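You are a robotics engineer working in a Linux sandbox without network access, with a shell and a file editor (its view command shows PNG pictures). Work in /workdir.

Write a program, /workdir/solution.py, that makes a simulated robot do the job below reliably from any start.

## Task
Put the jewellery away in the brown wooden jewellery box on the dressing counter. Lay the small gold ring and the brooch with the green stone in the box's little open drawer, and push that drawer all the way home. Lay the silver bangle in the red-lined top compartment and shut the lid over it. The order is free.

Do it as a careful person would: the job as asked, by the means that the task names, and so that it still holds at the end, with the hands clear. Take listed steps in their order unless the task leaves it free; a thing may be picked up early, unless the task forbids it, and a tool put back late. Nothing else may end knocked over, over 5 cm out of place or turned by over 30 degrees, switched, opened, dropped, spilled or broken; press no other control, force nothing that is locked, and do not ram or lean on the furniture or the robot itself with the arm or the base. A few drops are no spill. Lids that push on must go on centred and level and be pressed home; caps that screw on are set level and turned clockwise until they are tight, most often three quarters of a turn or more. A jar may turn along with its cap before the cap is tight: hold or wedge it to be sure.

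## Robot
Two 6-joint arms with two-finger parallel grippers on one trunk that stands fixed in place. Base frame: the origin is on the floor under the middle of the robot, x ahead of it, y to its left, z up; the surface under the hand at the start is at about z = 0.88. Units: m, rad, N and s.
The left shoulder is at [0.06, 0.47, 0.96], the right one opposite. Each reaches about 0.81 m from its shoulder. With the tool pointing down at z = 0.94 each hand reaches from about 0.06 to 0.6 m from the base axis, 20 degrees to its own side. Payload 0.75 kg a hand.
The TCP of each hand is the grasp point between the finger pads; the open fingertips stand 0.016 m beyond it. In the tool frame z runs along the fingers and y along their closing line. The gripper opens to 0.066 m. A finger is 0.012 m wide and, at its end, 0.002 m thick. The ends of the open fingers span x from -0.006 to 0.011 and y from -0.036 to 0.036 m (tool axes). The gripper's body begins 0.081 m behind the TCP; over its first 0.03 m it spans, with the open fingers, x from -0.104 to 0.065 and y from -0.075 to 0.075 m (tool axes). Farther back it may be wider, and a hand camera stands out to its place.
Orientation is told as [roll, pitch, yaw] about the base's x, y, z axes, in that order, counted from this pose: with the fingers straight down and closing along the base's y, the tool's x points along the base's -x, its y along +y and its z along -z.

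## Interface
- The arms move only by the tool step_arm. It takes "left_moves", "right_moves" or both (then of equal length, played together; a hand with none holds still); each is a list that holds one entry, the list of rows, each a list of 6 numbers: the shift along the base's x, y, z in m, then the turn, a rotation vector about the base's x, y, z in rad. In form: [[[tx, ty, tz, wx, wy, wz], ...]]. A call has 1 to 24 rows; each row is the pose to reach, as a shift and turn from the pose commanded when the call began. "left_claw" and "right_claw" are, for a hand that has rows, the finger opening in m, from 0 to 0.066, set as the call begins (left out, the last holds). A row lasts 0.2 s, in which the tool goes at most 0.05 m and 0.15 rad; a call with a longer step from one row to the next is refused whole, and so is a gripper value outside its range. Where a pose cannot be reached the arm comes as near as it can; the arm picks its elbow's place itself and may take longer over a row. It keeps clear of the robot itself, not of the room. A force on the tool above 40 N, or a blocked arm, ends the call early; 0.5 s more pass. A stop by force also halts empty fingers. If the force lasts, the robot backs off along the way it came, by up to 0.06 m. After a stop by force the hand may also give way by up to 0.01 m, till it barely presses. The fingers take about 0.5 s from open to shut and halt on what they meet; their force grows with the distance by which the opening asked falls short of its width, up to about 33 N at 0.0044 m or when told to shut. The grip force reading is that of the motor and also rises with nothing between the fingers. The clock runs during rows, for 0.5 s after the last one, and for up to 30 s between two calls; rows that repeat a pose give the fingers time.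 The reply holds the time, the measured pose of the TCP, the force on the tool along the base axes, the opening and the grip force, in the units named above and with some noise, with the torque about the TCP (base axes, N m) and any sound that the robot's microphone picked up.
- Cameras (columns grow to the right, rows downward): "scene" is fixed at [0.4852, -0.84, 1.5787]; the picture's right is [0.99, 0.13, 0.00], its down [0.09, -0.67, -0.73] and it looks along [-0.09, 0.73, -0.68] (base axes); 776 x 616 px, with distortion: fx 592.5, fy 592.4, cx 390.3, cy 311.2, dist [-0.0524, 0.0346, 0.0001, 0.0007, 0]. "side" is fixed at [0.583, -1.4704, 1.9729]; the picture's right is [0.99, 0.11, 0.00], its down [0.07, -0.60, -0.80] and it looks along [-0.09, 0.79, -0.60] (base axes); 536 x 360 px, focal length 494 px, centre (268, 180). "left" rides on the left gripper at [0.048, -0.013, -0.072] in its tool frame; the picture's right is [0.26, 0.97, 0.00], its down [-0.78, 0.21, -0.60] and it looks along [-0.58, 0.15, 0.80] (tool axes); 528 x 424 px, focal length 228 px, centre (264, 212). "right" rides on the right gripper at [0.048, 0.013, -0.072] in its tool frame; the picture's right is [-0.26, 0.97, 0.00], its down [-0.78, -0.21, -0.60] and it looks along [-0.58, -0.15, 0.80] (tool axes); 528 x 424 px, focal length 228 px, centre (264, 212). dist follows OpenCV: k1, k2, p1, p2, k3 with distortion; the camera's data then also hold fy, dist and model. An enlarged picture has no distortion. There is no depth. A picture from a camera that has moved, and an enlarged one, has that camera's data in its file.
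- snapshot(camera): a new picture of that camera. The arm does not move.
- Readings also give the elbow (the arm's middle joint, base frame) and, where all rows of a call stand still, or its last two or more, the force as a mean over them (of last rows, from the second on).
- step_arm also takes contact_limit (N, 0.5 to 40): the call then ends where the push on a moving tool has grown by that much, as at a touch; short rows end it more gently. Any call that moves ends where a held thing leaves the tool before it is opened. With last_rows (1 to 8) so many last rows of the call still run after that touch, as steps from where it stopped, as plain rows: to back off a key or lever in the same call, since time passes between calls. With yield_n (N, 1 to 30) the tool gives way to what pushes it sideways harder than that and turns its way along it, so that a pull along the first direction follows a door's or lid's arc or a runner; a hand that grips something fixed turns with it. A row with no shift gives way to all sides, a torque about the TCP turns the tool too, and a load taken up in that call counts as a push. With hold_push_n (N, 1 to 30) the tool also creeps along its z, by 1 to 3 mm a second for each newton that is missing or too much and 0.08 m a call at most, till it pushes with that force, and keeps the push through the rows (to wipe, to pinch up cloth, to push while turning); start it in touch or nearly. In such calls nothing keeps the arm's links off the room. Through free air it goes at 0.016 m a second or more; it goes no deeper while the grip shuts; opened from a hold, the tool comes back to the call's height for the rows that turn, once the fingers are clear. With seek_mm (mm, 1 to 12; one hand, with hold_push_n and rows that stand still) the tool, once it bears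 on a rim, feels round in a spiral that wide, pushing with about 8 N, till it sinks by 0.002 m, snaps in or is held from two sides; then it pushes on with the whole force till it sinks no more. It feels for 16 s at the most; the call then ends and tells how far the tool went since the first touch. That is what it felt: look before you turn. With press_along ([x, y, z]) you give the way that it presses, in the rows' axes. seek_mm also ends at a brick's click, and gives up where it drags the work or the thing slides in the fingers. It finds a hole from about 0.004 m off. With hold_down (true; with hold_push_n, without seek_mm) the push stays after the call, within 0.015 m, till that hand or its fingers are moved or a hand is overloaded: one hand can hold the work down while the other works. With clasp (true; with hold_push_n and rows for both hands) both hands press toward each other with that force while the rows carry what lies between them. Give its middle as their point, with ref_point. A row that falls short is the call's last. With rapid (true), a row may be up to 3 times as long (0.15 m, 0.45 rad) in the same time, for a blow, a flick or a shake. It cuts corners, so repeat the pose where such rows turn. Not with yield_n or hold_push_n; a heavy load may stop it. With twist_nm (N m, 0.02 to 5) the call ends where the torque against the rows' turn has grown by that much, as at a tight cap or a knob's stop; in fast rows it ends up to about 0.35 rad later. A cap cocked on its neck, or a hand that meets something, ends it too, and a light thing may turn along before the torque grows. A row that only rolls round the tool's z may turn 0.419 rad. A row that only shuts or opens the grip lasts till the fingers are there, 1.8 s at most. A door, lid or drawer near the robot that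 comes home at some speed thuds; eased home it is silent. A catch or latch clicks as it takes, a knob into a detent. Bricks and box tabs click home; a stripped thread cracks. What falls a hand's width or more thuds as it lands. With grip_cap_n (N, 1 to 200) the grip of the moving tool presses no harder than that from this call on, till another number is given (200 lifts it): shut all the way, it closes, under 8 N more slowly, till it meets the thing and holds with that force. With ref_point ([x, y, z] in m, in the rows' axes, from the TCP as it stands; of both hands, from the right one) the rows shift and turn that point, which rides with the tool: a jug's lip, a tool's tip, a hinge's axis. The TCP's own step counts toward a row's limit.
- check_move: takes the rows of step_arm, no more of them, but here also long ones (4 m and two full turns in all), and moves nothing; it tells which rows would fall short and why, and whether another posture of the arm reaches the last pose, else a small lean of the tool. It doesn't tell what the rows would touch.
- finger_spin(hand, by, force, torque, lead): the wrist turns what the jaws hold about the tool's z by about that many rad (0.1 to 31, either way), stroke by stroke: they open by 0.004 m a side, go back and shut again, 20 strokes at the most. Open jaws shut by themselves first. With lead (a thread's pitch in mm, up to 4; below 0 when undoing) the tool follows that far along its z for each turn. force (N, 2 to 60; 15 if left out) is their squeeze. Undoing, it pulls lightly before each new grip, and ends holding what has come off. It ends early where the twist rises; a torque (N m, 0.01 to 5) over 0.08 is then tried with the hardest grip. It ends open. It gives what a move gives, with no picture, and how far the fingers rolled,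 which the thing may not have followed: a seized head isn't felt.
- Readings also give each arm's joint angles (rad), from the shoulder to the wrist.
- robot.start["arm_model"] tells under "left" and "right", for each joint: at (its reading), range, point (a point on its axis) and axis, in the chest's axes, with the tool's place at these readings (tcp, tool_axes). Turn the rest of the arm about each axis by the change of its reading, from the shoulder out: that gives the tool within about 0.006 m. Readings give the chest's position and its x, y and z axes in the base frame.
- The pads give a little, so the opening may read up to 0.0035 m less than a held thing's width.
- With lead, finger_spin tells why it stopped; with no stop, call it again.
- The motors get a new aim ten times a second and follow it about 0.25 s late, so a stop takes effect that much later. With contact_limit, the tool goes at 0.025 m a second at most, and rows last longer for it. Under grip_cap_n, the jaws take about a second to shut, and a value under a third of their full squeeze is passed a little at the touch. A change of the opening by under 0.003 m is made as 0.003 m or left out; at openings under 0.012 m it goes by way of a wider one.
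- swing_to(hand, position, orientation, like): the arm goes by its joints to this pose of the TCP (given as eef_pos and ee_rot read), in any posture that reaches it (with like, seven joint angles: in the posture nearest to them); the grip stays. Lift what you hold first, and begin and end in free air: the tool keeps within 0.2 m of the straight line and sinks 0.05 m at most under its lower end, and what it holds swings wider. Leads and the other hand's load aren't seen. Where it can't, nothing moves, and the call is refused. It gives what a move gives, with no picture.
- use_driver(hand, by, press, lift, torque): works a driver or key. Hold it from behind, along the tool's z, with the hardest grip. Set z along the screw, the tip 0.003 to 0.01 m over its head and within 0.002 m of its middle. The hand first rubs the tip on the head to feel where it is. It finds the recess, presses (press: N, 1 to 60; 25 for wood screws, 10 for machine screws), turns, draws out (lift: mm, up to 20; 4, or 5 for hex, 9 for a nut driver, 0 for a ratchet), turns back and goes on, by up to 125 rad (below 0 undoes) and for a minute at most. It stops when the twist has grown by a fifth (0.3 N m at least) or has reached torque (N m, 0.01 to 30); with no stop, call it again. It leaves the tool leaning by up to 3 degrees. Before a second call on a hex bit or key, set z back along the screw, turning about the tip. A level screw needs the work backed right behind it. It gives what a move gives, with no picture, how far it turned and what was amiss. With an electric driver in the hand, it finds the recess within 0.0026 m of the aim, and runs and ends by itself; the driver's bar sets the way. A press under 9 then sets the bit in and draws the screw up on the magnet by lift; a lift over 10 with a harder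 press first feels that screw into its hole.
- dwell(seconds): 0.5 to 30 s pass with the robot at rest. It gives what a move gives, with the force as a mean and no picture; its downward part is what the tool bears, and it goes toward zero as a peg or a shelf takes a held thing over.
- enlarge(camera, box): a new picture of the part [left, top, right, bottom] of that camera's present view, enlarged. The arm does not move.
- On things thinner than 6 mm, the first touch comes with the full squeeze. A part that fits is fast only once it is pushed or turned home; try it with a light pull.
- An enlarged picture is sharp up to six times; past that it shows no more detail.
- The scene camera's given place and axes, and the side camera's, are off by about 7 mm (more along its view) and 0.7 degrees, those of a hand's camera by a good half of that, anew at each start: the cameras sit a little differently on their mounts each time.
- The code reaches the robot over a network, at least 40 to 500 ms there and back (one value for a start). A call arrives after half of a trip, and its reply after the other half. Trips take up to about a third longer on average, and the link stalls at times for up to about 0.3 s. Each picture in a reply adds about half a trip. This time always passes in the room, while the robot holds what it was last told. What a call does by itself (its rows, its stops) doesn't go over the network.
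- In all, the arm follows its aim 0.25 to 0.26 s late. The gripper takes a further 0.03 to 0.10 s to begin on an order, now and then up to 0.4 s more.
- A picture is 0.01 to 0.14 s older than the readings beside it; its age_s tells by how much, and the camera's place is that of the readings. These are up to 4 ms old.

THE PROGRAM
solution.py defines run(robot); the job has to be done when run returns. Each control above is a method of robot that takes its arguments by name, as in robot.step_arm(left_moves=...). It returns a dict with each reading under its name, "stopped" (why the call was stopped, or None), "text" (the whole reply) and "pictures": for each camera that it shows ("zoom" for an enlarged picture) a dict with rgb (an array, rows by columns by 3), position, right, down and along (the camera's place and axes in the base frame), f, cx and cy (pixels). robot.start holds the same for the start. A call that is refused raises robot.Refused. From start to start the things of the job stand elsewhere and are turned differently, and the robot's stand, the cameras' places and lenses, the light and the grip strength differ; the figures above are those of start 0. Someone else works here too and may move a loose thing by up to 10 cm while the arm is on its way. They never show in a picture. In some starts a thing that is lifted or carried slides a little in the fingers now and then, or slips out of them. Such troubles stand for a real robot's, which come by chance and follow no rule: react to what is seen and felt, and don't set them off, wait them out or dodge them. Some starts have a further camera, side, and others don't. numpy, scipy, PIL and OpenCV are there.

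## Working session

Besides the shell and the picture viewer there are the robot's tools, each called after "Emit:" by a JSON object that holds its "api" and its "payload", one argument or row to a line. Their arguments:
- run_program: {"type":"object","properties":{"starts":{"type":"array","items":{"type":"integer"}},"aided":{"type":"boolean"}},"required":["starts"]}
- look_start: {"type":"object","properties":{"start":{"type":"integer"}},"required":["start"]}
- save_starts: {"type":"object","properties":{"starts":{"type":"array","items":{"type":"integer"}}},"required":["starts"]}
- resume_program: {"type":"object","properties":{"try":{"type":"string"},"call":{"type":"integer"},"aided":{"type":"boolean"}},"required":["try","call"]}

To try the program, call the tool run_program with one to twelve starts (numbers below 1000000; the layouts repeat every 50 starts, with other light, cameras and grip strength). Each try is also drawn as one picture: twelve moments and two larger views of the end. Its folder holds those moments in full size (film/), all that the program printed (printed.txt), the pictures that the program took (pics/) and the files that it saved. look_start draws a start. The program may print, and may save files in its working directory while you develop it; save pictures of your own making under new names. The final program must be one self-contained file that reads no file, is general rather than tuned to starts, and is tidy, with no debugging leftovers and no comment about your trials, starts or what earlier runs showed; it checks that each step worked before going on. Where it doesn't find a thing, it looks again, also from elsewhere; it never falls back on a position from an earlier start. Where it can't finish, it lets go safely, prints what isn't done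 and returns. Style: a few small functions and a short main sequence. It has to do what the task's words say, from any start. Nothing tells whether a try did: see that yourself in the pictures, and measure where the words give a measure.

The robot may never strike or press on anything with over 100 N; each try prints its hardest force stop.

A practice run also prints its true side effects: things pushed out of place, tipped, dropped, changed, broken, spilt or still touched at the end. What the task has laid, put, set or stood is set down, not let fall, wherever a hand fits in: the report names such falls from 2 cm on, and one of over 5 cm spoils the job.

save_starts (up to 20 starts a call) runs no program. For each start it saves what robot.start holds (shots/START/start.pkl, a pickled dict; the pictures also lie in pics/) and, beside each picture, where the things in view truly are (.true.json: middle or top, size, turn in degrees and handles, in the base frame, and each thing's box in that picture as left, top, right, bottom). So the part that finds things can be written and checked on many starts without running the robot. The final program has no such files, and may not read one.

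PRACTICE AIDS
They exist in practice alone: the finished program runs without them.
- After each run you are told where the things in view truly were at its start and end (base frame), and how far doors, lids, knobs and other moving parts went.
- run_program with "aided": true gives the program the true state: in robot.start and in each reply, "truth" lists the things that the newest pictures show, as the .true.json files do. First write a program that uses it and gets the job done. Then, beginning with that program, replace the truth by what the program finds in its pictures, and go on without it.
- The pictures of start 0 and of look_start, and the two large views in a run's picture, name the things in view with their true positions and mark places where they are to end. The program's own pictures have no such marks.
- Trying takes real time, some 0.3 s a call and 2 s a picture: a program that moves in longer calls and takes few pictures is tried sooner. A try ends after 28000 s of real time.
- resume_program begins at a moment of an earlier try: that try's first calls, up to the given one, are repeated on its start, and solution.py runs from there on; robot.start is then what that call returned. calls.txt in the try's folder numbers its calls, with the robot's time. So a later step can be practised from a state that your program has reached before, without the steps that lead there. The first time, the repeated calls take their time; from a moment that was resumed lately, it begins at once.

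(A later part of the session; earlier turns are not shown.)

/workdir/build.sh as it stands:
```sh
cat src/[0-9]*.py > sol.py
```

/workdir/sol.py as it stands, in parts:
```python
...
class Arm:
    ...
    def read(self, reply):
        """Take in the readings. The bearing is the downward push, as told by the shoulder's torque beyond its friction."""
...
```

Emit:
{"api": "run_program", "payload": {
  "starts": [45,195,245,2418,2481,2540,2591,2642,2696,2747],
  "aided": true
}}

```text
start 45: the program ran to its end; ended at 389 s after 279 calls; force stops 0; side effects: none; picture: runs/040_start45/film.png
truly, at the start (base frame, m): ring middle [0.525, -0.145, 0.887], turned 180.0 degrees; jewel box drawer top [0.211, 0.205, 0.891], turned -83.0 degrees; brooch middle [0.502, -0.107, 0.887], turned -160.0 degrees; jewellery box drawer middle [0.21, 0.205, 0.895], slid to 0.06 (shut 0.0, open 0.06); bangle middle [0.51, -0.21, 0.888], turned -180.0 degrees; jewel box top [0.274, 0.213, 0.919], turned -83.0 degrees; jewellery box lid middle [0.321, 0.219, 1.0], turned to 85.0 degrees (shut 0.0, open 85.0); toothpaste pump pump middle [0.515, -0.577, 1.027], slid to -0.0 (shut 0.0, open 0.012); jewellery box middle [0.274, 0.213, 0.914], turned -83.0 degrees; toothpaste pump middle [0.52, -0.58, 0.943], turned -120.0 degrees; rinse bowl middle [0.518, -0.395, 0.91], turned -180.0 degrees; wax pot middle [0.515, 0.28, 0.908], turned -90.0 degrees; night guard middle [0.532, -0.505, 0.885], turned -100.0 degrees; brush head middle [0.681, -0.535, 1.083], turned -90.0 degrees; wax warmer dial middle [0.572, 0.28, 0.91], turned to 0.0 degrees (shut 0.0, open 120.0); teal toothbrush button middle [0.669, -0.536, 1.005], slid to -0.0 (shut 0.0, open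 0.003)
truly, at the end (base frame, m): ring middle [0.263, 0.192, 0.894], turned -143.0 degrees; jewel box drawer top [0.27, 0.212, 0.891], turned -83.0 degrees; brooch middle [0.259, 0.24, 0.894], turned -144.0 degrees; jewellery box drawer middle [0.27, 0.212, 0.895], slid to 0.0 (shut 0.0, open 0.06); bangle middle [0.279, 0.189, 0.923], turned -156.0 degrees; jewel box top [0.274, 0.213, 0.919], turned -83.0 degrees; jewellery box lid middle [0.271, 0.213, 0.953], turned to -0.0 degrees (shut 0.0, open 85.0); toothpaste pump pump middle [0.515, -0.577, 1.027], slid to -0.0 (shut 0.0, open 0.012); toothpaste pump middle [0.52, -0.58, 0.943], turned -120.0 degrees; heated roller middle [0.52, 0.71, 0.91], turned -180.0 degrees; face cloth middle [0.514, 0.47, 0.886], its own corners [[0.561, 0.571, 0.883], [0.56, 0.57, 0.889], [0.552, 0.373, 0.889], [0.558, 0.372, 0.883]], 54% lying open; night guard middle [0.532, -0.505, 0.885], turned -100.0 degrees; jewellery box middle [0.274, 0.213, 0.914], turned -83.0 degrees
truly, parts that move: jewellery box drawer slides from 0 (shut) to 60 (open) mm: 60 at the start, -0 to 60 on the way, 0 at the end; jewellery box lid turns from 0 (shut) to 85 (open) degrees: 85 at the start, -0 to 85 on the way, -0 at the end; toothpaste pump pump slides from 0 (shut) to 12 (open) mm: -0 at the start, -0 to -0 on the way, -0 at the end; wax warmer dial turns from 0 (shut) to 120 (open) degrees: 0 at the start, 0 to 0 on the way, 0 at the end; teal toothbrush button slides from 0 (shut) to 3 (open) mm: -0 at the start, -0 to -0 on the way, -0 at the end; wax warmer lid turns from 0 (shut) to 105 (open) degrees: -0 at the start, -0 to -0 on the way, -0 at the end; ultrasonic start button slides from 0 (shut) to 3 (open) mm: -0 at the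 start, -0 to -0 on the way, -0 at the end; ultrasonic cleaner lid turns from 0 (shut) to 105 (open) degrees: -0 at the start, -0 to -0 on the way, -0 at the end
The jewellery is put away.

start 195: the program ran to its end; ended at 405 s after 271 calls; force stops 0; side effects: none; picture: runs/040_start195/film.png
truly, at the start (base frame, m): ring middle [0.525, -0.145, 0.887], turned 180.0 degrees; jewel box drawer top [0.211, 0.205, 0.891], turned -83.0 degrees; brooch middle [0.502, -0.107, 0.887], turned -160.0 degrees; jewellery box drawer middle [0.21, 0.205, 0.895], slid to 0.06 (shut 0.0, open 0.06); bangle middle [0.51, -0.21, 0.888], turned -180.0 degrees; jewel box top [0.274, 0.213, 0.919], turned -83.0 degrees; jewellery box lid middle [0.321, 0.219, 1.0], turned to 85.0 degrees (shut 0.0, open 85.0); toothpaste pump pump middle [0.515, -0.577, 1.027], slid to -0.0 (shut 0.0, open 0.012); jewellery box middle [0.274, 0.213, 0.914], turned -83.0 degrees; toothpaste pump middle [0.52, -0.58, 0.943], turned -120.0 degrees; rinse bowl middle [0.518, -0.395, 0.91], turned -180.0 degrees; wax pot middle [0.515, 0.28, 0.908], turned -90.0 degrees; night guard middle [0.532, -0.505, 0.885], turned -100.0 degrees; wax warmer dial middle [0.572, 0.28, 0.91], turned to 0.0 degrees (shut 0.0, open 120.0); brush head middle [0.681, -0.535, 1.083], turned -90.0 degrees; wax warmer lid middle [0.662, 0.28, 1.004], turned to -0.0 degrees (shut 0.0, open 105.0)
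truly, at the end (base frame, m): ring middle [0.264, 0.19, 0.894], turned -144.0 degrees; jewel box drawer top [0.271, 0.212, 0.891], turned -83.0 degrees; brooch middle [0.263, 0.24, 0.894], turned -94.0 degrees; jewellery box drawer middle [0.27, 0.212, 0.895], slid to 0.0 (shut 0.0, open 0.06); bangle middle [0.28, 0.188, 0.923], turned -155.0 degrees; jewel box top [0.275, 0.213, 0.919], turned -83.0 degrees; jewellery box lid middle [0.272, 0.213, 0.953], turned to -0.0 degrees (shut 0.0, open 85.0); toothpaste pump pump middle [0.515, -0.577, 1.027], slid to -0.0 (shut 0.0, open 0.012); toothpaste pump middle [0.52, -0.58, 0.943], turned -120.0 degrees; heated roller middle [0.52, 0.71, 0.91], turned -180.0 degrees; face cloth middle [0.514, 0.47, 0.886], its own corners [[0.561, 0.571, 0.883], [0.56, 0.57, 0.889], [0.552, 0.373, 0.889], [0.558, 0.372, 0.883]], 54% lying open; night guard middle [0.532, -0.505, 0.885], turned -100.0 degrees; jewellery box middle [0.275, 0.213, 0.914], turned -83.0 degrees
truly, parts that move: jewellery box drawer slides from 0 (shut) to 60 (open) mm: 60 at the start, -0 to 60 on the way, 0 at the end; jewellery box lid turns from 0 (shut) to 85 (open) degrees: 85 at the start, -0 to 85 on the way, -0 at the end; toothpaste pump pump slides from 0 (shut) to 12 (open) mm: -0 at the start, -0 to -0 on the way, -0 at the end; wax warmer dial turns from 0 (shut) to 120 (open) degrees: 0 at the start, 0 to 0 on the way, 0 at the end; wax warmer lid turns from 0 (shut) to 105 (open) degrees: -0 at the start, -0 to -0 on the way, -0 at the end; ultrasonic start button slides from 0 (shut) to 3 (open) mm: -0 at the start, -0 to -0 on the way, -0 at the end; ultrasonic cleaner lid turns from 0 (shut) to 105 (open) degrees: -0 at the start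, -0 to -0 on the way, -0 at the end; water flosser dial turns from 0 (shut) to 120 (open) degrees: 0 at the start, 0 to 0 on the way, 0 at the end
The jewellery is put away.

start 245: the program ran to its end; ended at 450 s after 309 calls; force stops 0; side effects: none; picture: runs/040_start245/film.png
truly, at the start (base frame, m): ring middle [0.525, -0.145, 0.887], turned 180.0 degrees; jewel box drawer top [0.211, 0.205, 0.891], turned -83.0 degrees; brooch middle [0.502, -0.107, 0.887], turned -160.0 degrees; jewellery box drawer middle [0.21, 0.205, 0.895], slid to 0.06 (shut 0.0, open 0.06); bangle middle [0.51, -0.21, 0.888], turned -180.0 degrees; jewel box top [0.274, 0.213, 0.919], turned -83.0 degrees; jewellery box lid middle [0.321, 0.219, 1.0], turned to 85.0 degrees (shut 0.0, open 85.0); jewellery box middle [0.274, 0.213, 0.914], turned -83.0 degrees; toothpaste pump pump middle [0.515, -0.577, 1.027], slid to -0.0 (shut 0.0, open 0.012); wax pot middle [0.515, 0.28, 0.908], turned -90.0 degrees; toothpaste pump middle [0.52, -0.58, 0.943], turned -120.0 degrees; rinse bowl middle [0.518, -0.395, 0.91], turned -180.0 degrees; wax warmer dial middle [0.572, 0.28, 0.91], turned to 0.0 degrees (shut 0.0, open 120.0); night guard middle [0.532, -0.505, 0.885], turned -100.0 degrees; nail tip card middle [0.518, 0.11, 0.885], turned -90.0 degrees; wax warmer lid middle [0.662, 0.28, 1.004], turned to -0.0 degrees (shut 0.0, open 105.0)
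truly, at the end (base frame, m): ring middle [0.263, 0.191, 0.894], turned -156.0 degrees; brooch middle [0.258, 0.242, 0.894], turned -127.0 degrees; jewellery box drawer middle [0.27, 0.212, 0.895], slid to 0.0 (shut 0.0, open 0.06); jewel box top [0.275, 0.213, 0.919], turned -83.0 degrees; jewellery box lid middle [0.272, 0.213, 0.953], turned to -0.0 degrees (shut 0.0, open 85.0); toothpaste pump pump middle [0.515, -0.577, 1.027], slid to -0.0 (shut 0.0, open 0.012); toothpaste pump middle [0.52, -0.58, 0.943], turned -120.0 degrees; heated roller middle [0.52, 0.71, 0.91], turned -180.0 degrees; face cloth middle [0.514, 0.47, 0.886], its own corners [[0.561, 0.571, 0.883], [0.56, 0.57, 0.889], [0.552, 0.373, 0.889], [0.558, 0.372, 0.883]], 54% lying open; night guard middle [0.532, -0.505, 0.885], turned -100.0 degrees; jewellery box middle [0.275, 0.213, 0.914], turned -83.0 degrees
truly, parts that move: jewellery box drawer slides from 0 (shut) to 60 (open) mm: 60 at the start, -0 to 60 on the way, 0 at the end; jewellery box lid turns from 0 (shut) to 85 (open) degrees: 85 at the start, -0 to 85 on the way, -0 at the end; toothpaste pump pump slides from 0 (shut) to 12 (open) mm: -0 at the start, -0 to -0 on the way, -0 at the end; wax warmer dial turns from 0 (shut) to 120 (open) degrees: 0 at the start, 0 to 0 on the way, 0 at the end; wax warmer lid turns from 0 (shut) to 105 (open) degrees: -0 at the start, -0 to -0 on the way, -0 at the end; ultrasonic start button slides from 0 (shut) to 3 (open) mm: -0 at the start, -0 to -0 on the way, -0 at the end; ultrasonic cleaner lid turns from 0 (shut) to 105 (open) degrees: -0 at the start, -0 to -0 on the way, -0 at the end; nail lamp button slides from 0 (shut) to 3 (open) mm: -0 at the start, -0 to -0 on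 the way, -0 at the end
Trouble: the left arm was stopped: stopped in row 1 (left hand): the held thing left the tool; the commanded pose is now the measured one.
The jewellery is put away.

start 2418: the program ran to its end; ended at 437 s after 295 calls; force stops 0; side effects: none; picture: runs/040_start2418/film.png
truly, at the start (base frame, m): ring middle [0.575, -0.195, 0.887], turned 180.0 degrees; jewel box drawer top [0.248, 0.173, 0.891], turned -95.0 degrees; brooch middle [0.552, -0.157, 0.887], turned -160.0 degrees; jewellery box drawer middle [0.248, 0.173, 0.895], slid to 0.06 (shut 0.0, open 0.06); bangle middle [0.56, -0.26, 0.888], turned -180.0 degrees; jewel box top [0.312, 0.167, 0.919], turned -95.0 degrees; jewellery box lid middle [0.36, 0.163, 1.0], turned to 85.0 degrees (shut 0.0, open 85.0); jewellery box middle [0.312, 0.167, 0.914], turned -95.0 degrees; wax pot middle [0.565, 0.23, 0.908], turned -90.0 degrees; gel brush middle [0.522, 0.02, 0.888], turned -178.0 degrees; nail tip card middle [0.568, 0.06, 0.885], turned -90.0 degrees; nail gel pot middle [0.59, -0.035, 0.891], turned 180.0 degrees; trinket dish middle [0.56, -0.215, 0.887], turned -90.0 degrees; wax warmer lid middle [0.712, 0.23, 1.004], turned to -0.0 degrees (shut 0.0, open 105.0); face cloth middle [0.564, 0.42, 0.886], its own corners [[0.611, 0.521, 0.883], [0.61, 0.52, 0.889], [0.602, 0.323, 0.889], [0.608, 0.322, 0.883]], 54% lying open
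truly, at the end (base frame, m): ring middle [0.294, 0.15, 0.894], turned -158.0 degrees; brooch middle [0.295, 0.199, 0.894], turned -144.0 degrees; jewellery box drawer middle [0.308, 0.167, 0.895], slid to 0.0 (shut 0.0, open 0.06); bangle middle [0.312, 0.14, 0.923], turned -143.0 degrees; jewel box top [0.312, 0.167, 0.919], turned -95.0 degrees; jewellery box lid middle [0.309, 0.167, 0.953], turned to -0.0 degrees (shut 0.0, open 85.0)
truly, parts that move: jewellery box drawer slides from 0 (shut) to 60 (open) mm: 60 at the start, -0 to 60 on the way, 0 at the end; jewellery box lid turns from 0 (shut) to 85 (open) degrees: 85 at the start, -0 to 85 on the way, -0 at the end; wax warmer lid turns from 0 (shut) to 105 (open) degrees: -0 at the start, -0 to -0 on the way, -0 at the end; toothpaste pump pump slides from 0 (shut) to 12 (open) mm: -0 at the start, -0 to -0 on the way, -0 at the end; ultrasonic start button slides from 0 (shut) to 3 (open) mm: -0 at the start, -0 to -0 on the way, -0 at the end; ultrasonic cleaner lid turns from 0 (shut) to 105 (open) degrees: -0 at the start, -0 to -0 on the way, -0 at the end; nail lamp button slides from 0 (shut) to 3 (open) mm: -0 at the start, -0 to -0 on the way, -0 at the end; water flosser dial turns from 0 (shut) to 120 (open) degrees: 0 at the start, 0 to 0 on the way, 0 at the end
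The jewellery is put away.

start 2481: the program ran to its end; ended at 480 s after 283 calls; force stops 0; side effects: none; picture: runs/040_start2481/film.png
truly, at the start (base frame, m): ring middle [0.525, -0.145, 0.887], turned 180.0 degrees; jewel box drawer top [0.4, 0.145, 0.891], turned 78.0 degrees; brooch middle [0.502, -0.107, 0.887], turned -160.0 degrees; jewellery box drawer middle [0.4, 0.145, 0.895], slid to 0.06 (shut 0.0, open 0.06); bangle middle [0.51, -0.21, 0.888], turned -180.0 degrees; jewel box top [0.337, 0.158, 0.919], turned 78.0 degrees; jewellery box lid middle [0.29, 0.168, 1.0], turned to 85.0 degrees (shut 0.0, open 85.0); jewellery box middle [0.337, 0.158, 0.914], turned 78.0 degrees; toothpaste pump pump middle [0.515, -0.577, 1.027], slid to -0.0 (shut 0.0, open 0.012); toothpaste pump middle [0.52, -0.58, 0.943], turned -120.0 degrees; wax pot middle [0.515, 0.28, 0.908], turned -90.0 degrees; rinse bowl middle [0.518, -0.395, 0.91], turned -180.0 degrees; gel brush middle [0.472, 0.07, 0.888], turned -178.0 degrees; night guard middle [0.532, -0.505, 0.885], turned -100.0 degrees; nail tip card middle [0.518, 0.11, 0.885], turned -90.0 degrees; wax warmer dial middle [0.572, 0.28, 0.91], turned to 0.0 degrees (shut 0.0, open 120.0)
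truly, at the end (base frame, m): ring middle [0.339, 0.138, 0.894], turned -142.0 degrees; jewel box drawer top [0.333, 0.161, 0.891], turned 80.0 degrees; brooch middle [0.349, 0.188, 0.894], turned -101.0 degrees; jewellery box drawer middle [0.334, 0.161, 0.895], slid to 0.0 (shut 0.0, open 0.06); bangle middle [0.323, 0.136, 0.923], turned -172.0 degrees; jewel box top [0.329, 0.161, 0.919], turned 80.0 degrees; jewellery box lid middle [0.332, 0.161, 0.953], turned to -0.0 degrees (shut 0.0, open 85.0); toothpaste pump pump middle [0.515, -0.577, 1.027], slid to -0.0 (shut 0.0, open 0.012); toothpaste pump middle [0.52, -0.58, 0.943], turned -120.0 degrees; heated roller middle [0.52, 0.71, 0.91], turned -180.0 degrees; face cloth middle [0.514, 0.47, 0.886], its own corners [[0.561, 0.571, 0.883], [0.56, 0.57, 0.889], [0.552, 0.373, 0.889], [0.558, 0.372, 0.883]], 54% lying open
truly, parts that move: jewellery box drawer slides from 0 (shut) to 60 (open) mm: 60 at the start, -0 to 60 on the way, 0 at the end; jewellery box lid turns from 0 (shut) to 85 (open) degrees: 85 at the start, -0 to 85 on the way, -0 at the end; toothpaste pump pump slides from 0 (shut) to 12 (open) mm: -0 at the start, -0 to -0 on the way, -0 at the end; wax warmer dial turns from 0 (shut) to 120 (open) degrees: 0 at the start, 0 to 0 on the way, 0 at the end; wax warmer lid turns from 0 (shut) to 105 (open) degrees: -0 at the start, -0 to -0 on the way, -0 at the end; nail lamp button slides from 0 (shut) to 3 (open) mm: -0 at the start, -0 to -0 on the way, -0 at the end; ultrasonic cleaner lid turns from 0 (shut) to 105 (open) degrees: -0 at the start, -0 to -0 on the way, -0 at the end; water flosser dial turns from 0 (shut) to 120 (open) degrees: 0 at the start, 0 to 0 on the way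, 0 at the end
The jewellery is put away.

start 2540: the program ran to its end; ended at 303 s after 177 calls; force stops 0; side effects: none; picture: runs/040_start2540/film.png
truly, at the start (base frame, m): ring middle [0.525, -0.345, 0.887], turned 180.0 degrees; jewel box drawer top [0.334, -0.013, 0.891], turned -168.0 degrees; brooch middle [0.502, -0.307, 0.887], turned -160.0 degrees; jewellery box drawer middle [0.334, -0.012, 0.895], slid to 0.06 (shut 0.0, open 0.06); bangle middle [0.51, -0.41, 0.888], turned 180.0 degrees; jewel box top [0.347, -0.075, 0.919], turned -168.0 degrees; jewellery box lid middle [0.357, -0.122, 1.0], turned to 85.0 degrees (shut 0.0, open 85.0); jewellery box middle [0.347, -0.075, 0.914], turned -168.0 degrees; heated roller middle [0.52, 0.51, 0.91], turned 180.0 degrees; gel brush middle [0.472, -0.13, 0.888], turned -178.0 degrees; trinket dish middle [0.51, -0.365, 0.887], turned -90.0 degrees; nail gel pot middle [0.54, -0.185, 0.891], turned 180.0 degrees; heated roller set switch middle [0.574, 0.501, 0.9], slid to -0.0 (shut 0.0, open 0.012); ultrasonic start button middle [0.583, -0.385, 0.918], slid to -0.0 (shut 0.0, open 0.003); heated roller middle [0.623, 0.465, 0.95], turned 180.0 degrees; heated roller middle [0.623, 0.517, 0.95], turned 180.0 degrees
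truly, at the end (base frame, m): ring middle [0.366, -0.06, 0.894], turned 130.0 degrees; brooch middle [0.316, -0.063, 0.894], turned 68.0 degrees; jewellery box drawer middle [0.346, -0.071, 0.895], slid to 0.0 (shut 0.0, open 0.06); bangle middle [0.325, -0.084, 0.923], turned 131.0 degrees; jewel box top [0.347, -0.075, 0.919], turned -168.0 degrees; jewellery box lid middle [0.347, -0.072, 0.953], turned to -0.0 degrees (shut 0.0, open 85.0); heated roller middle [0.52, 0.51, 0.91], turned 180.0 degrees; toothpaste pump pump middle [0.515, -0.777, 1.027], slid to -0.0 (shut 0.0, open 0.012); rinse bowl middle [0.518, -0.595, 0.91], turned 180.0 degrees; toothpaste pump middle [0.52, -0.78, 0.943], turned -120.0 degrees
truly, parts that move: jewellery box drawer slides from 0 (shut) to 60 (open) mm: 60 at the start, -0 to 60 on the way, 0 at the end; jewellery box lid turns from 0 (shut) to 85 (open) degrees: 85 at the start, -0 to 85 on the way, -0 at the end; heated roller set switch slides from 0 (shut) to 12 (open) mm: -0 at the start, -0 to -0 on the way, -0 at the end; ultrasonic start button slides from 0 (shut) to 3 (open) mm: -0 at the start, -0 to -0 on the way, -0 at the end; heated roller set lid turns from 0 (shut) to 95 (open) degrees: -0 at the start, -0 to -0 on the way, -0 at the end; straightener arm turns from 0 (shut) to 8 (open) degrees: -0 at the start, -0 to -0 on the way, -0 at the end; toothpaste pump pump slides from 0 (shut) to 12 (open) mm: -0 at the start, -0 to -0 on the way, -0 at the end; wax warmer dial turns from 0 (shut) to 120 (open) degrees: 0 at the start, 0 to 0 on the way, 0 at the end
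The jewellery is put away.

start 2591: the program ran to its end; ended at 542 s after 285 calls; force stops 0; side effects: none; picture: runs/040_start2591/film.png
truly, at the start (base frame, m): ring middle [0.525, -0.295, 0.887], turned 180.0 degrees; jewel box drawer top [0.381, 0.217, 0.891], turned 144.0 degrees; brooch middle [0.502, -0.257, 0.887], turned -160.0 degrees; jewellery box drawer middle [0.382, 0.217, 0.895], slid to 0.06 (shut 0.0, open 0.06); bangle middle [0.51, -0.36, 0.888], turned -180.0 degrees; jewel box top [0.344, 0.165, 0.919], turned 144.0 degrees; jewellery box lid middle [0.316, 0.126, 1.0], turned to 85.0 degrees (shut 0.0, open 85.0); jewellery box middle [0.344, 0.165, 0.914], turned 144.0 degrees; rinse bowl middle [0.518, -0.545, 0.91], turned -180.0 degrees; wax pot middle [0.515, 0.13, 0.908], turned -90.0 degrees; toothpaste pump pump middle [0.515, -0.727, 1.027], slid to -0.0 (shut 0.0, open 0.012); trinket dish middle [0.51, -0.315, 0.887], turned -90.0 degrees; ultrasonic start button middle [0.584, -0.335, 0.918], slid to -0.0 (shut 0.0, open 0.003); wax warmer dial middle [0.572, 0.13, 0.91], turned to 0.0 degrees (shut 0.0, open 120.0); gel brush middle [0.472, -0.08, 0.888], turned -178.0 degrees; night guard middle [0.532, -0.655, 0.885], turned -100.0 degrees
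truly, at the end (base frame, m): ring middle [0.342, 0.181, 0.894], turned -155.0 degrees; brooch middle [0.382, 0.158, 0.894], turned 171.0 degrees; jewellery box drawer middle [0.347, 0.169, 0.895], slid to 0.0 (shut 0.0, open 0.06); bangle middle [0.362, 0.144, 0.923], turned -112.0 degrees; jewel box top [0.344, 0.165, 0.919], turned 144.0 degrees; jewellery box lid middle [0.346, 0.167, 0.953], turned to -0.0 degrees (shut 0.0, open 85.0); toothpaste pump pump middle [0.515, -0.727, 1.027], slid to -0.0 (shut 0.0, open 0.012); heated roller middle [0.52, 0.56, 0.91], turned -180.0 degrees; rinse bowl middle [0.518, -0.545, 0.91], turned -180.0 degrees; toothpaste pump middle [0.52, -0.73, 0.943], turned -120.0 degrees; night guard middle [0.532, -0.655, 0.885], turned -100.0 degrees
truly, parts that move: jewellery box drawer slides from 0 (shut) to 60 (open) mm: 60 at the start, -0 to 60 on the way, 0 at the end; jewellery box lid turns from 0 (shut) to 85 (open) degrees: 85 at the start, -0 to 85 on the way, -0 at the end; toothpaste pump pump slides from 0 (shut) to 12 (open) mm: -0 at the start, -0 to -0 on the way, -0 at the end; ultrasonic start button slides from 0 (shut) to 3 (open) mm: -0 at the start, -0 to -0 on the way, -0 at the end; wax warmer dial turns from 0 (shut) to 120 (open) degrees: 0 at the start, 0 to 0 on the way, 0 at the end; wax warmer lid turns from 0 (shut) to 105 (open) degrees: -0 at the start, -0 to -0 on the way, -0 at the end; ultrasonic cleaner lid turns from 0 (shut) to 105 (open) degrees: -0 at the start, -0 to -0 on the way, -0 at the end; nail lamp button slides from 0 (shut) to 3 (open) mm: -0 at the start, -0 to -0 on the way, -0 at the end
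The jewellery is put away.

start 2642: the program ran to its end; ended at 440 s after 274 calls; force stops 0; side effects: none; picture: runs/040_start2642/film.png
truly, at the start (base frame, m): ring middle [0.525, -0.245, 0.887], turned 180.0 degrees; jewel box drawer top [0.291, 0.232, 0.891], turned -95.0 degrees; brooch middle [0.502, -0.207, 0.887], turned -160.0 degrees; jewellery box drawer middle [0.291, 0.233, 0.895], slid to 0.06 (shut 0.0, open 0.06); bangle middle [0.51, -0.31, 0.888], turned -180.0 degrees; jewel box top [0.355, 0.227, 0.919], turned -95.0 degrees; jewellery box lid middle [0.403, 0.223, 1.0], turned to 85.0 degrees (shut 0.0, open 85.0); jewellery box middle [0.355, 0.227, 0.914], turned -95.0 degrees; toothpaste pump pump middle [0.515, -0.677, 1.027], slid to -0.0 (shut 0.0, open 0.012); rinse bowl middle [0.518, -0.495, 0.91], turned -180.0 degrees; wax pot middle [0.515, 0.18, 0.908], turned -90.0 degrees; toothpaste pump middle [0.52, -0.68, 0.943], turned -120.0 degrees; night guard middle [0.532, -0.605, 0.885], turned -100.0 degrees; face cloth middle [0.514, 0.37, 0.886], its own corners [[0.561, 0.471, 0.883], [0.56, 0.47, 0.889], [0.552, 0.273, 0.889], [0.558, 0.272, 0.883]], 54% lying open; wax warmer dial middle [0.572, 0.18, 0.91], turned to 0.0 degrees (shut 0.0, open 120.0); water flosser dial middle [0.611, -0.502, 0.907], turned to 0.0 degrees (shut 0.0, open 120.0)
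truly, at the end (base frame, m): ring middle [0.336, 0.211, 0.894], turned -151.0 degrees; brooch middle [0.338, 0.259, 0.894], turned -113.0 degrees; jewellery box drawer middle [0.351, 0.229, 0.895], slid to 0.0 (shut 0.0, open 0.06); bangle middle [0.355, 0.204, 0.923], turned -139.0 degrees; jewel box top [0.356, 0.228, 0.919], turned -95.0 degrees; jewellery box lid middle [0.353, 0.229, 0.953], turned to -0.0 degrees (shut 0.0, open 85.0); toothpaste pump pump middle [0.515, -0.677, 1.027], slid to -0.0 (shut 0.0, open 0.012); toothpaste pump middle [0.52, -0.68, 0.943], turned -120.0 degrees; heated roller middle [0.52, 0.61, 0.91], turned -180.0 degrees; rinse bowl middle [0.518, -0.495, 0.91], turned -180.0 degrees; night guard middle [0.532, -0.605, 0.885], turned -100.0 degrees
truly, parts that move: jewellery box drawer slides from 0 (shut) to 60 (open) mm: 60 at the start, -0 to 60 on the way, 0 at the end; jewellery box lid turns from 0 (shut) to 85 (open) degrees: 85 at the start, -0 to 85 on the way, -0 at the end; toothpaste pump pump slides from 0 (shut) to 12 (open) mm: -0 at the start, -0 to -0 on the way, -0 at the end; wax warmer dial turns from 0 (shut) to 120 (open) degrees: 0 at the start, 0 to 0 on the way, 0 at the end; water flosser dial turns from 0 (shut) to 120 (open) degrees: 0 at the start, 0 to 0 on the way, 0 at the end; facial steamer switch slides from 0 (shut) to 12 (open) mm: 0 at the start, 0 to 0 on the way, 0 at the end; wax warmer lid turns from 0 (shut) to 105 (open) degrees: -0 at the start, -0 to -0 on the way, -0 at the end; ultrasonic start button slides from 0 (shut) to 3 (open) mm: -0 at the start, -0 to -0 on the way, -0 at the end
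The jewellery is put away.

start 2696: the program ran to its end; ended at 309 s after 172 calls; force stops 0; side effects: none; picture: runs/040_start2696/film.png
truly, at the start (base frame, m): ring middle [0.525, -0.345, 0.887], turned 180.0 degrees; jewel box drawer top [0.294, 0.038, 0.891], turned 25.0 degrees; brooch middle [0.502, -0.307, 0.887], turned -160.0 degrees; jewellery box drawer middle [0.294, 0.037, 0.895], slid to 0.06 (shut 0.0, open 0.06); bangle middle [0.51, -0.41, 0.888], turned -180.0 degrees; jewel box top [0.267, 0.096, 0.919], turned 25.0 degrees; jewellery box lid middle [0.247, 0.139, 1.0], turned to 85.0 degrees (shut 0.0, open 85.0); gel brush middle [0.472, -0.13, 0.888], turned -178.0 degrees; heated roller middle [0.52, 0.51, 0.91], turned -180.0 degrees; nail gel pot middle [0.54, -0.185, 0.891], turned 180.0 degrees; nail tip card middle [0.518, -0.09, 0.885], turned -90.0 degrees; heated roller set switch middle [0.574, 0.501, 0.9], slid to -0.0 (shut 0.0, open 0.012); trinket dish middle [0.51, -0.365, 0.887], turned -90.0 degrees; heated roller middle [0.623, 0.465, 0.95], turned 180.0 degrees; jewellery box middle [0.267, 0.096, 0.914], turned 25.0 degrees; heated roller middle [0.623, 0.517, 0.95], turned 180.0 degrees
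truly, at the end (base frame, m): ring middle [0.28, 0.089, 0.894], turned -82.0 degrees; jewel box drawer top [0.269, 0.092, 0.891], turned 25.0 degrees; brooch middle [0.243, 0.062, 0.894], turned -97.0 degrees; jewellery box drawer middle [0.269, 0.092, 0.895], slid to 0.0 (shut 0.0, open 0.06); bangle middle [0.264, 0.097, 0.923], turned -88.0 degrees; jewel box top [0.267, 0.096, 0.919], turned 25.0 degrees; jewellery box lid middle [0.268, 0.093, 0.953], turned to -0.0 degrees (shut 0.0, open 85.0); rinse bowl middle [0.518, -0.595, 0.91], turned -180.0 degrees; toothpaste pump pump middle [0.515, -0.777, 1.027], slid to -0.0 (shut 0.0, open 0.012); heated roller middle [0.52, 0.51, 0.91], turned -180.0 degrees; toothpaste pump middle [0.52, -0.78, 0.943], turned -120.0 degrees
truly, parts that move: jewellery box drawer slides from 0 (shut) to 60 (open) mm: 60 at the start, -0 to 60 on the way, 0 at the end; jewellery box lid turns from 0 (shut) to 85 (open) degrees: 85 at the start, -0 to 85 on the way, -0 at the end; heated roller set switch slides from 0 (shut) to 12 (open) mm: -0 at the start, -0 to -0 on the way, -0 at the end; heated roller set lid turns from 0 (shut) to 95 (open) degrees: -0 at the start, -0 to -0 on the way, -0 at the end; straightener arm turns from 0 (shut) to 8 (open) degrees: -0 at the start, -0 to -0 on the way, -0 at the end; wax warmer dial turns from 0 (shut) to 120 (open) degrees: 0 at the start, 0 to 0 on the way, 0 at the end; nail lamp button slides from 0 (shut) to 3 (open) mm: -0 at the start, -0 to -0 on the way, -0 at the end; wax warmer lid turns from 0 (shut) to 105 (open) degrees: -0 at the start, -0 to -0 on the way, -0 at the end
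The jewellery is put away.

start 2747: the program ran to its end; ended at 414 s after 274 calls; force stops 0; side effects: none; picture: runs/040_start2747/film.png
truly, at the start (base frame, m): ring middle [0.525, -0.395, 0.887], turned 180.0 degrees; jewel box drawer top [0.377, 0.022, 0.891], turned 137.0 degrees; brooch middle [0.502, -0.357, 0.887], turned -160.0 degrees; jewellery box drawer middle [0.377, 0.023, 0.895], slid to 0.06 (shut 0.0, open 0.06); bangle middle [0.51, -0.46, 0.888], turned 180.0 degrees; jewel box top [0.333, -0.024, 0.919], turned 137.0 degrees; jewellery box lid middle [0.3, -0.059, 1.0], turned to 85.0 degrees (shut 0.0, open 85.0); jewellery box middle [0.333, -0.024, 0.914], turned 137.0 degrees; gel brush middle [0.472, -0.18, 0.888], turned -178.0 degrees; heated roller middle [0.52, 0.46, 0.91], turned 180.0 degrees; nail tip card middle [0.518, -0.14, 0.885], turned -90.0 degrees; nail gel pot middle [0.54, -0.235, 0.891], turned 180.0 degrees; heated roller set switch middle [0.574, 0.451, 0.9], slid to -0.0 (shut 0.0, open 0.012); heated roller middle [0.623, 0.467, 0.95], turned 180.0 degrees; straightener arm middle [0.585, 0.59, 0.926], turned to -0.0 degrees (shut 0.0, open 8.0); heated roller middle [0.623, 0.415, 0.95], turned 180.0 degrees
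truly, at the end (base frame, m): ring middle [0.359, -0.027, 0.894], turned 172.0 degrees; jewel box drawer top [0.337, -0.021, 0.891], turned 137.0 degrees; brooch middle [0.322, 0.005, 0.894], turned -172.0 degrees; jewellery box drawer middle [0.337, -0.021, 0.895], slid to 0.0 (shut 0.0, open 0.06); bangle middle [0.33, -0.025, 0.923], turned -109.0 degrees; jewel box top [0.334, -0.024, 0.919], turned 137.0 degrees; jewellery box lid middle [0.336, -0.022, 0.953], turned to -0.0 degrees (shut 0.0, open 85.0); rinse bowl middle [0.518, -0.645, 0.91], turned 180.0 degrees; heated roller middle [0.52, 0.46, 0.91], turned 180.0 degrees; hair dryer filter grille middle [0.51, 0.762, 0.924], turned to -0.0 degrees (shut 0.0, open 110.0); toothpaste pump pump middle [0.515, -0.827, 1.027], slid to -0.0 (shut 0.0, open 0.012)
truly, parts that move: jewellery box drawer slides from 0 (shut) to 60 (open) mm: 60 at the start, -0 to 60 on the way, 0 at the end; jewellery box lid turns from 0 (shut) to 85 (open) degrees: 85 at the start, 0 to 85 on the way, -0 at the end; heated roller set switch slides from 0 (shut) to 12 (open) mm: -0 at the start, -0 to -0 on the way, -0 at the end; straightener arm turns from 0 (shut) to 8 (open) degrees: -0 at the start, -0 to -0 on the way, -0 at the end; heated roller set lid turns from 0 (shut) to 95 (open) degrees: -0 at the start, -0 to -0 on the way, -0 at the end; hair dryer filter grille turns from 0 (shut) to 110 (open) degrees: -0 at the start, -0 to -0 on the way, -0 at the end; toothpaste pump pump slides from 0 (shut) to 12 (open) mm: -0 at the start, -0 to -0 on the way, -0 at the end; nail lamp button slides from 0 (shut) to 3 (open) mm: -0 at the start, -0 to -0 on the way, -0 at the end
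The jewellery is put away.
```

```bash
cd /workdir && sh build.sh && cp sol.py solution.py && cmp sol.py solution.py && wc -l solution.py && python -c "import ast;ast.parse(open('solution.py').read())" && grep -n "truth\|open(\|pickle\|import " solution.py | head -30
```

```text
1661 solution.py
11:from contextlib import suppress
12:from copy import copy
13:from dataclasses import astuple, dataclass, replace
14:from functools import partial
15:from itertools import dropwhile
17:import cv2
18:import numpy as np
19:from scipy import ndimage, signal
20:from scipy.spatial.transform import Rotation
```

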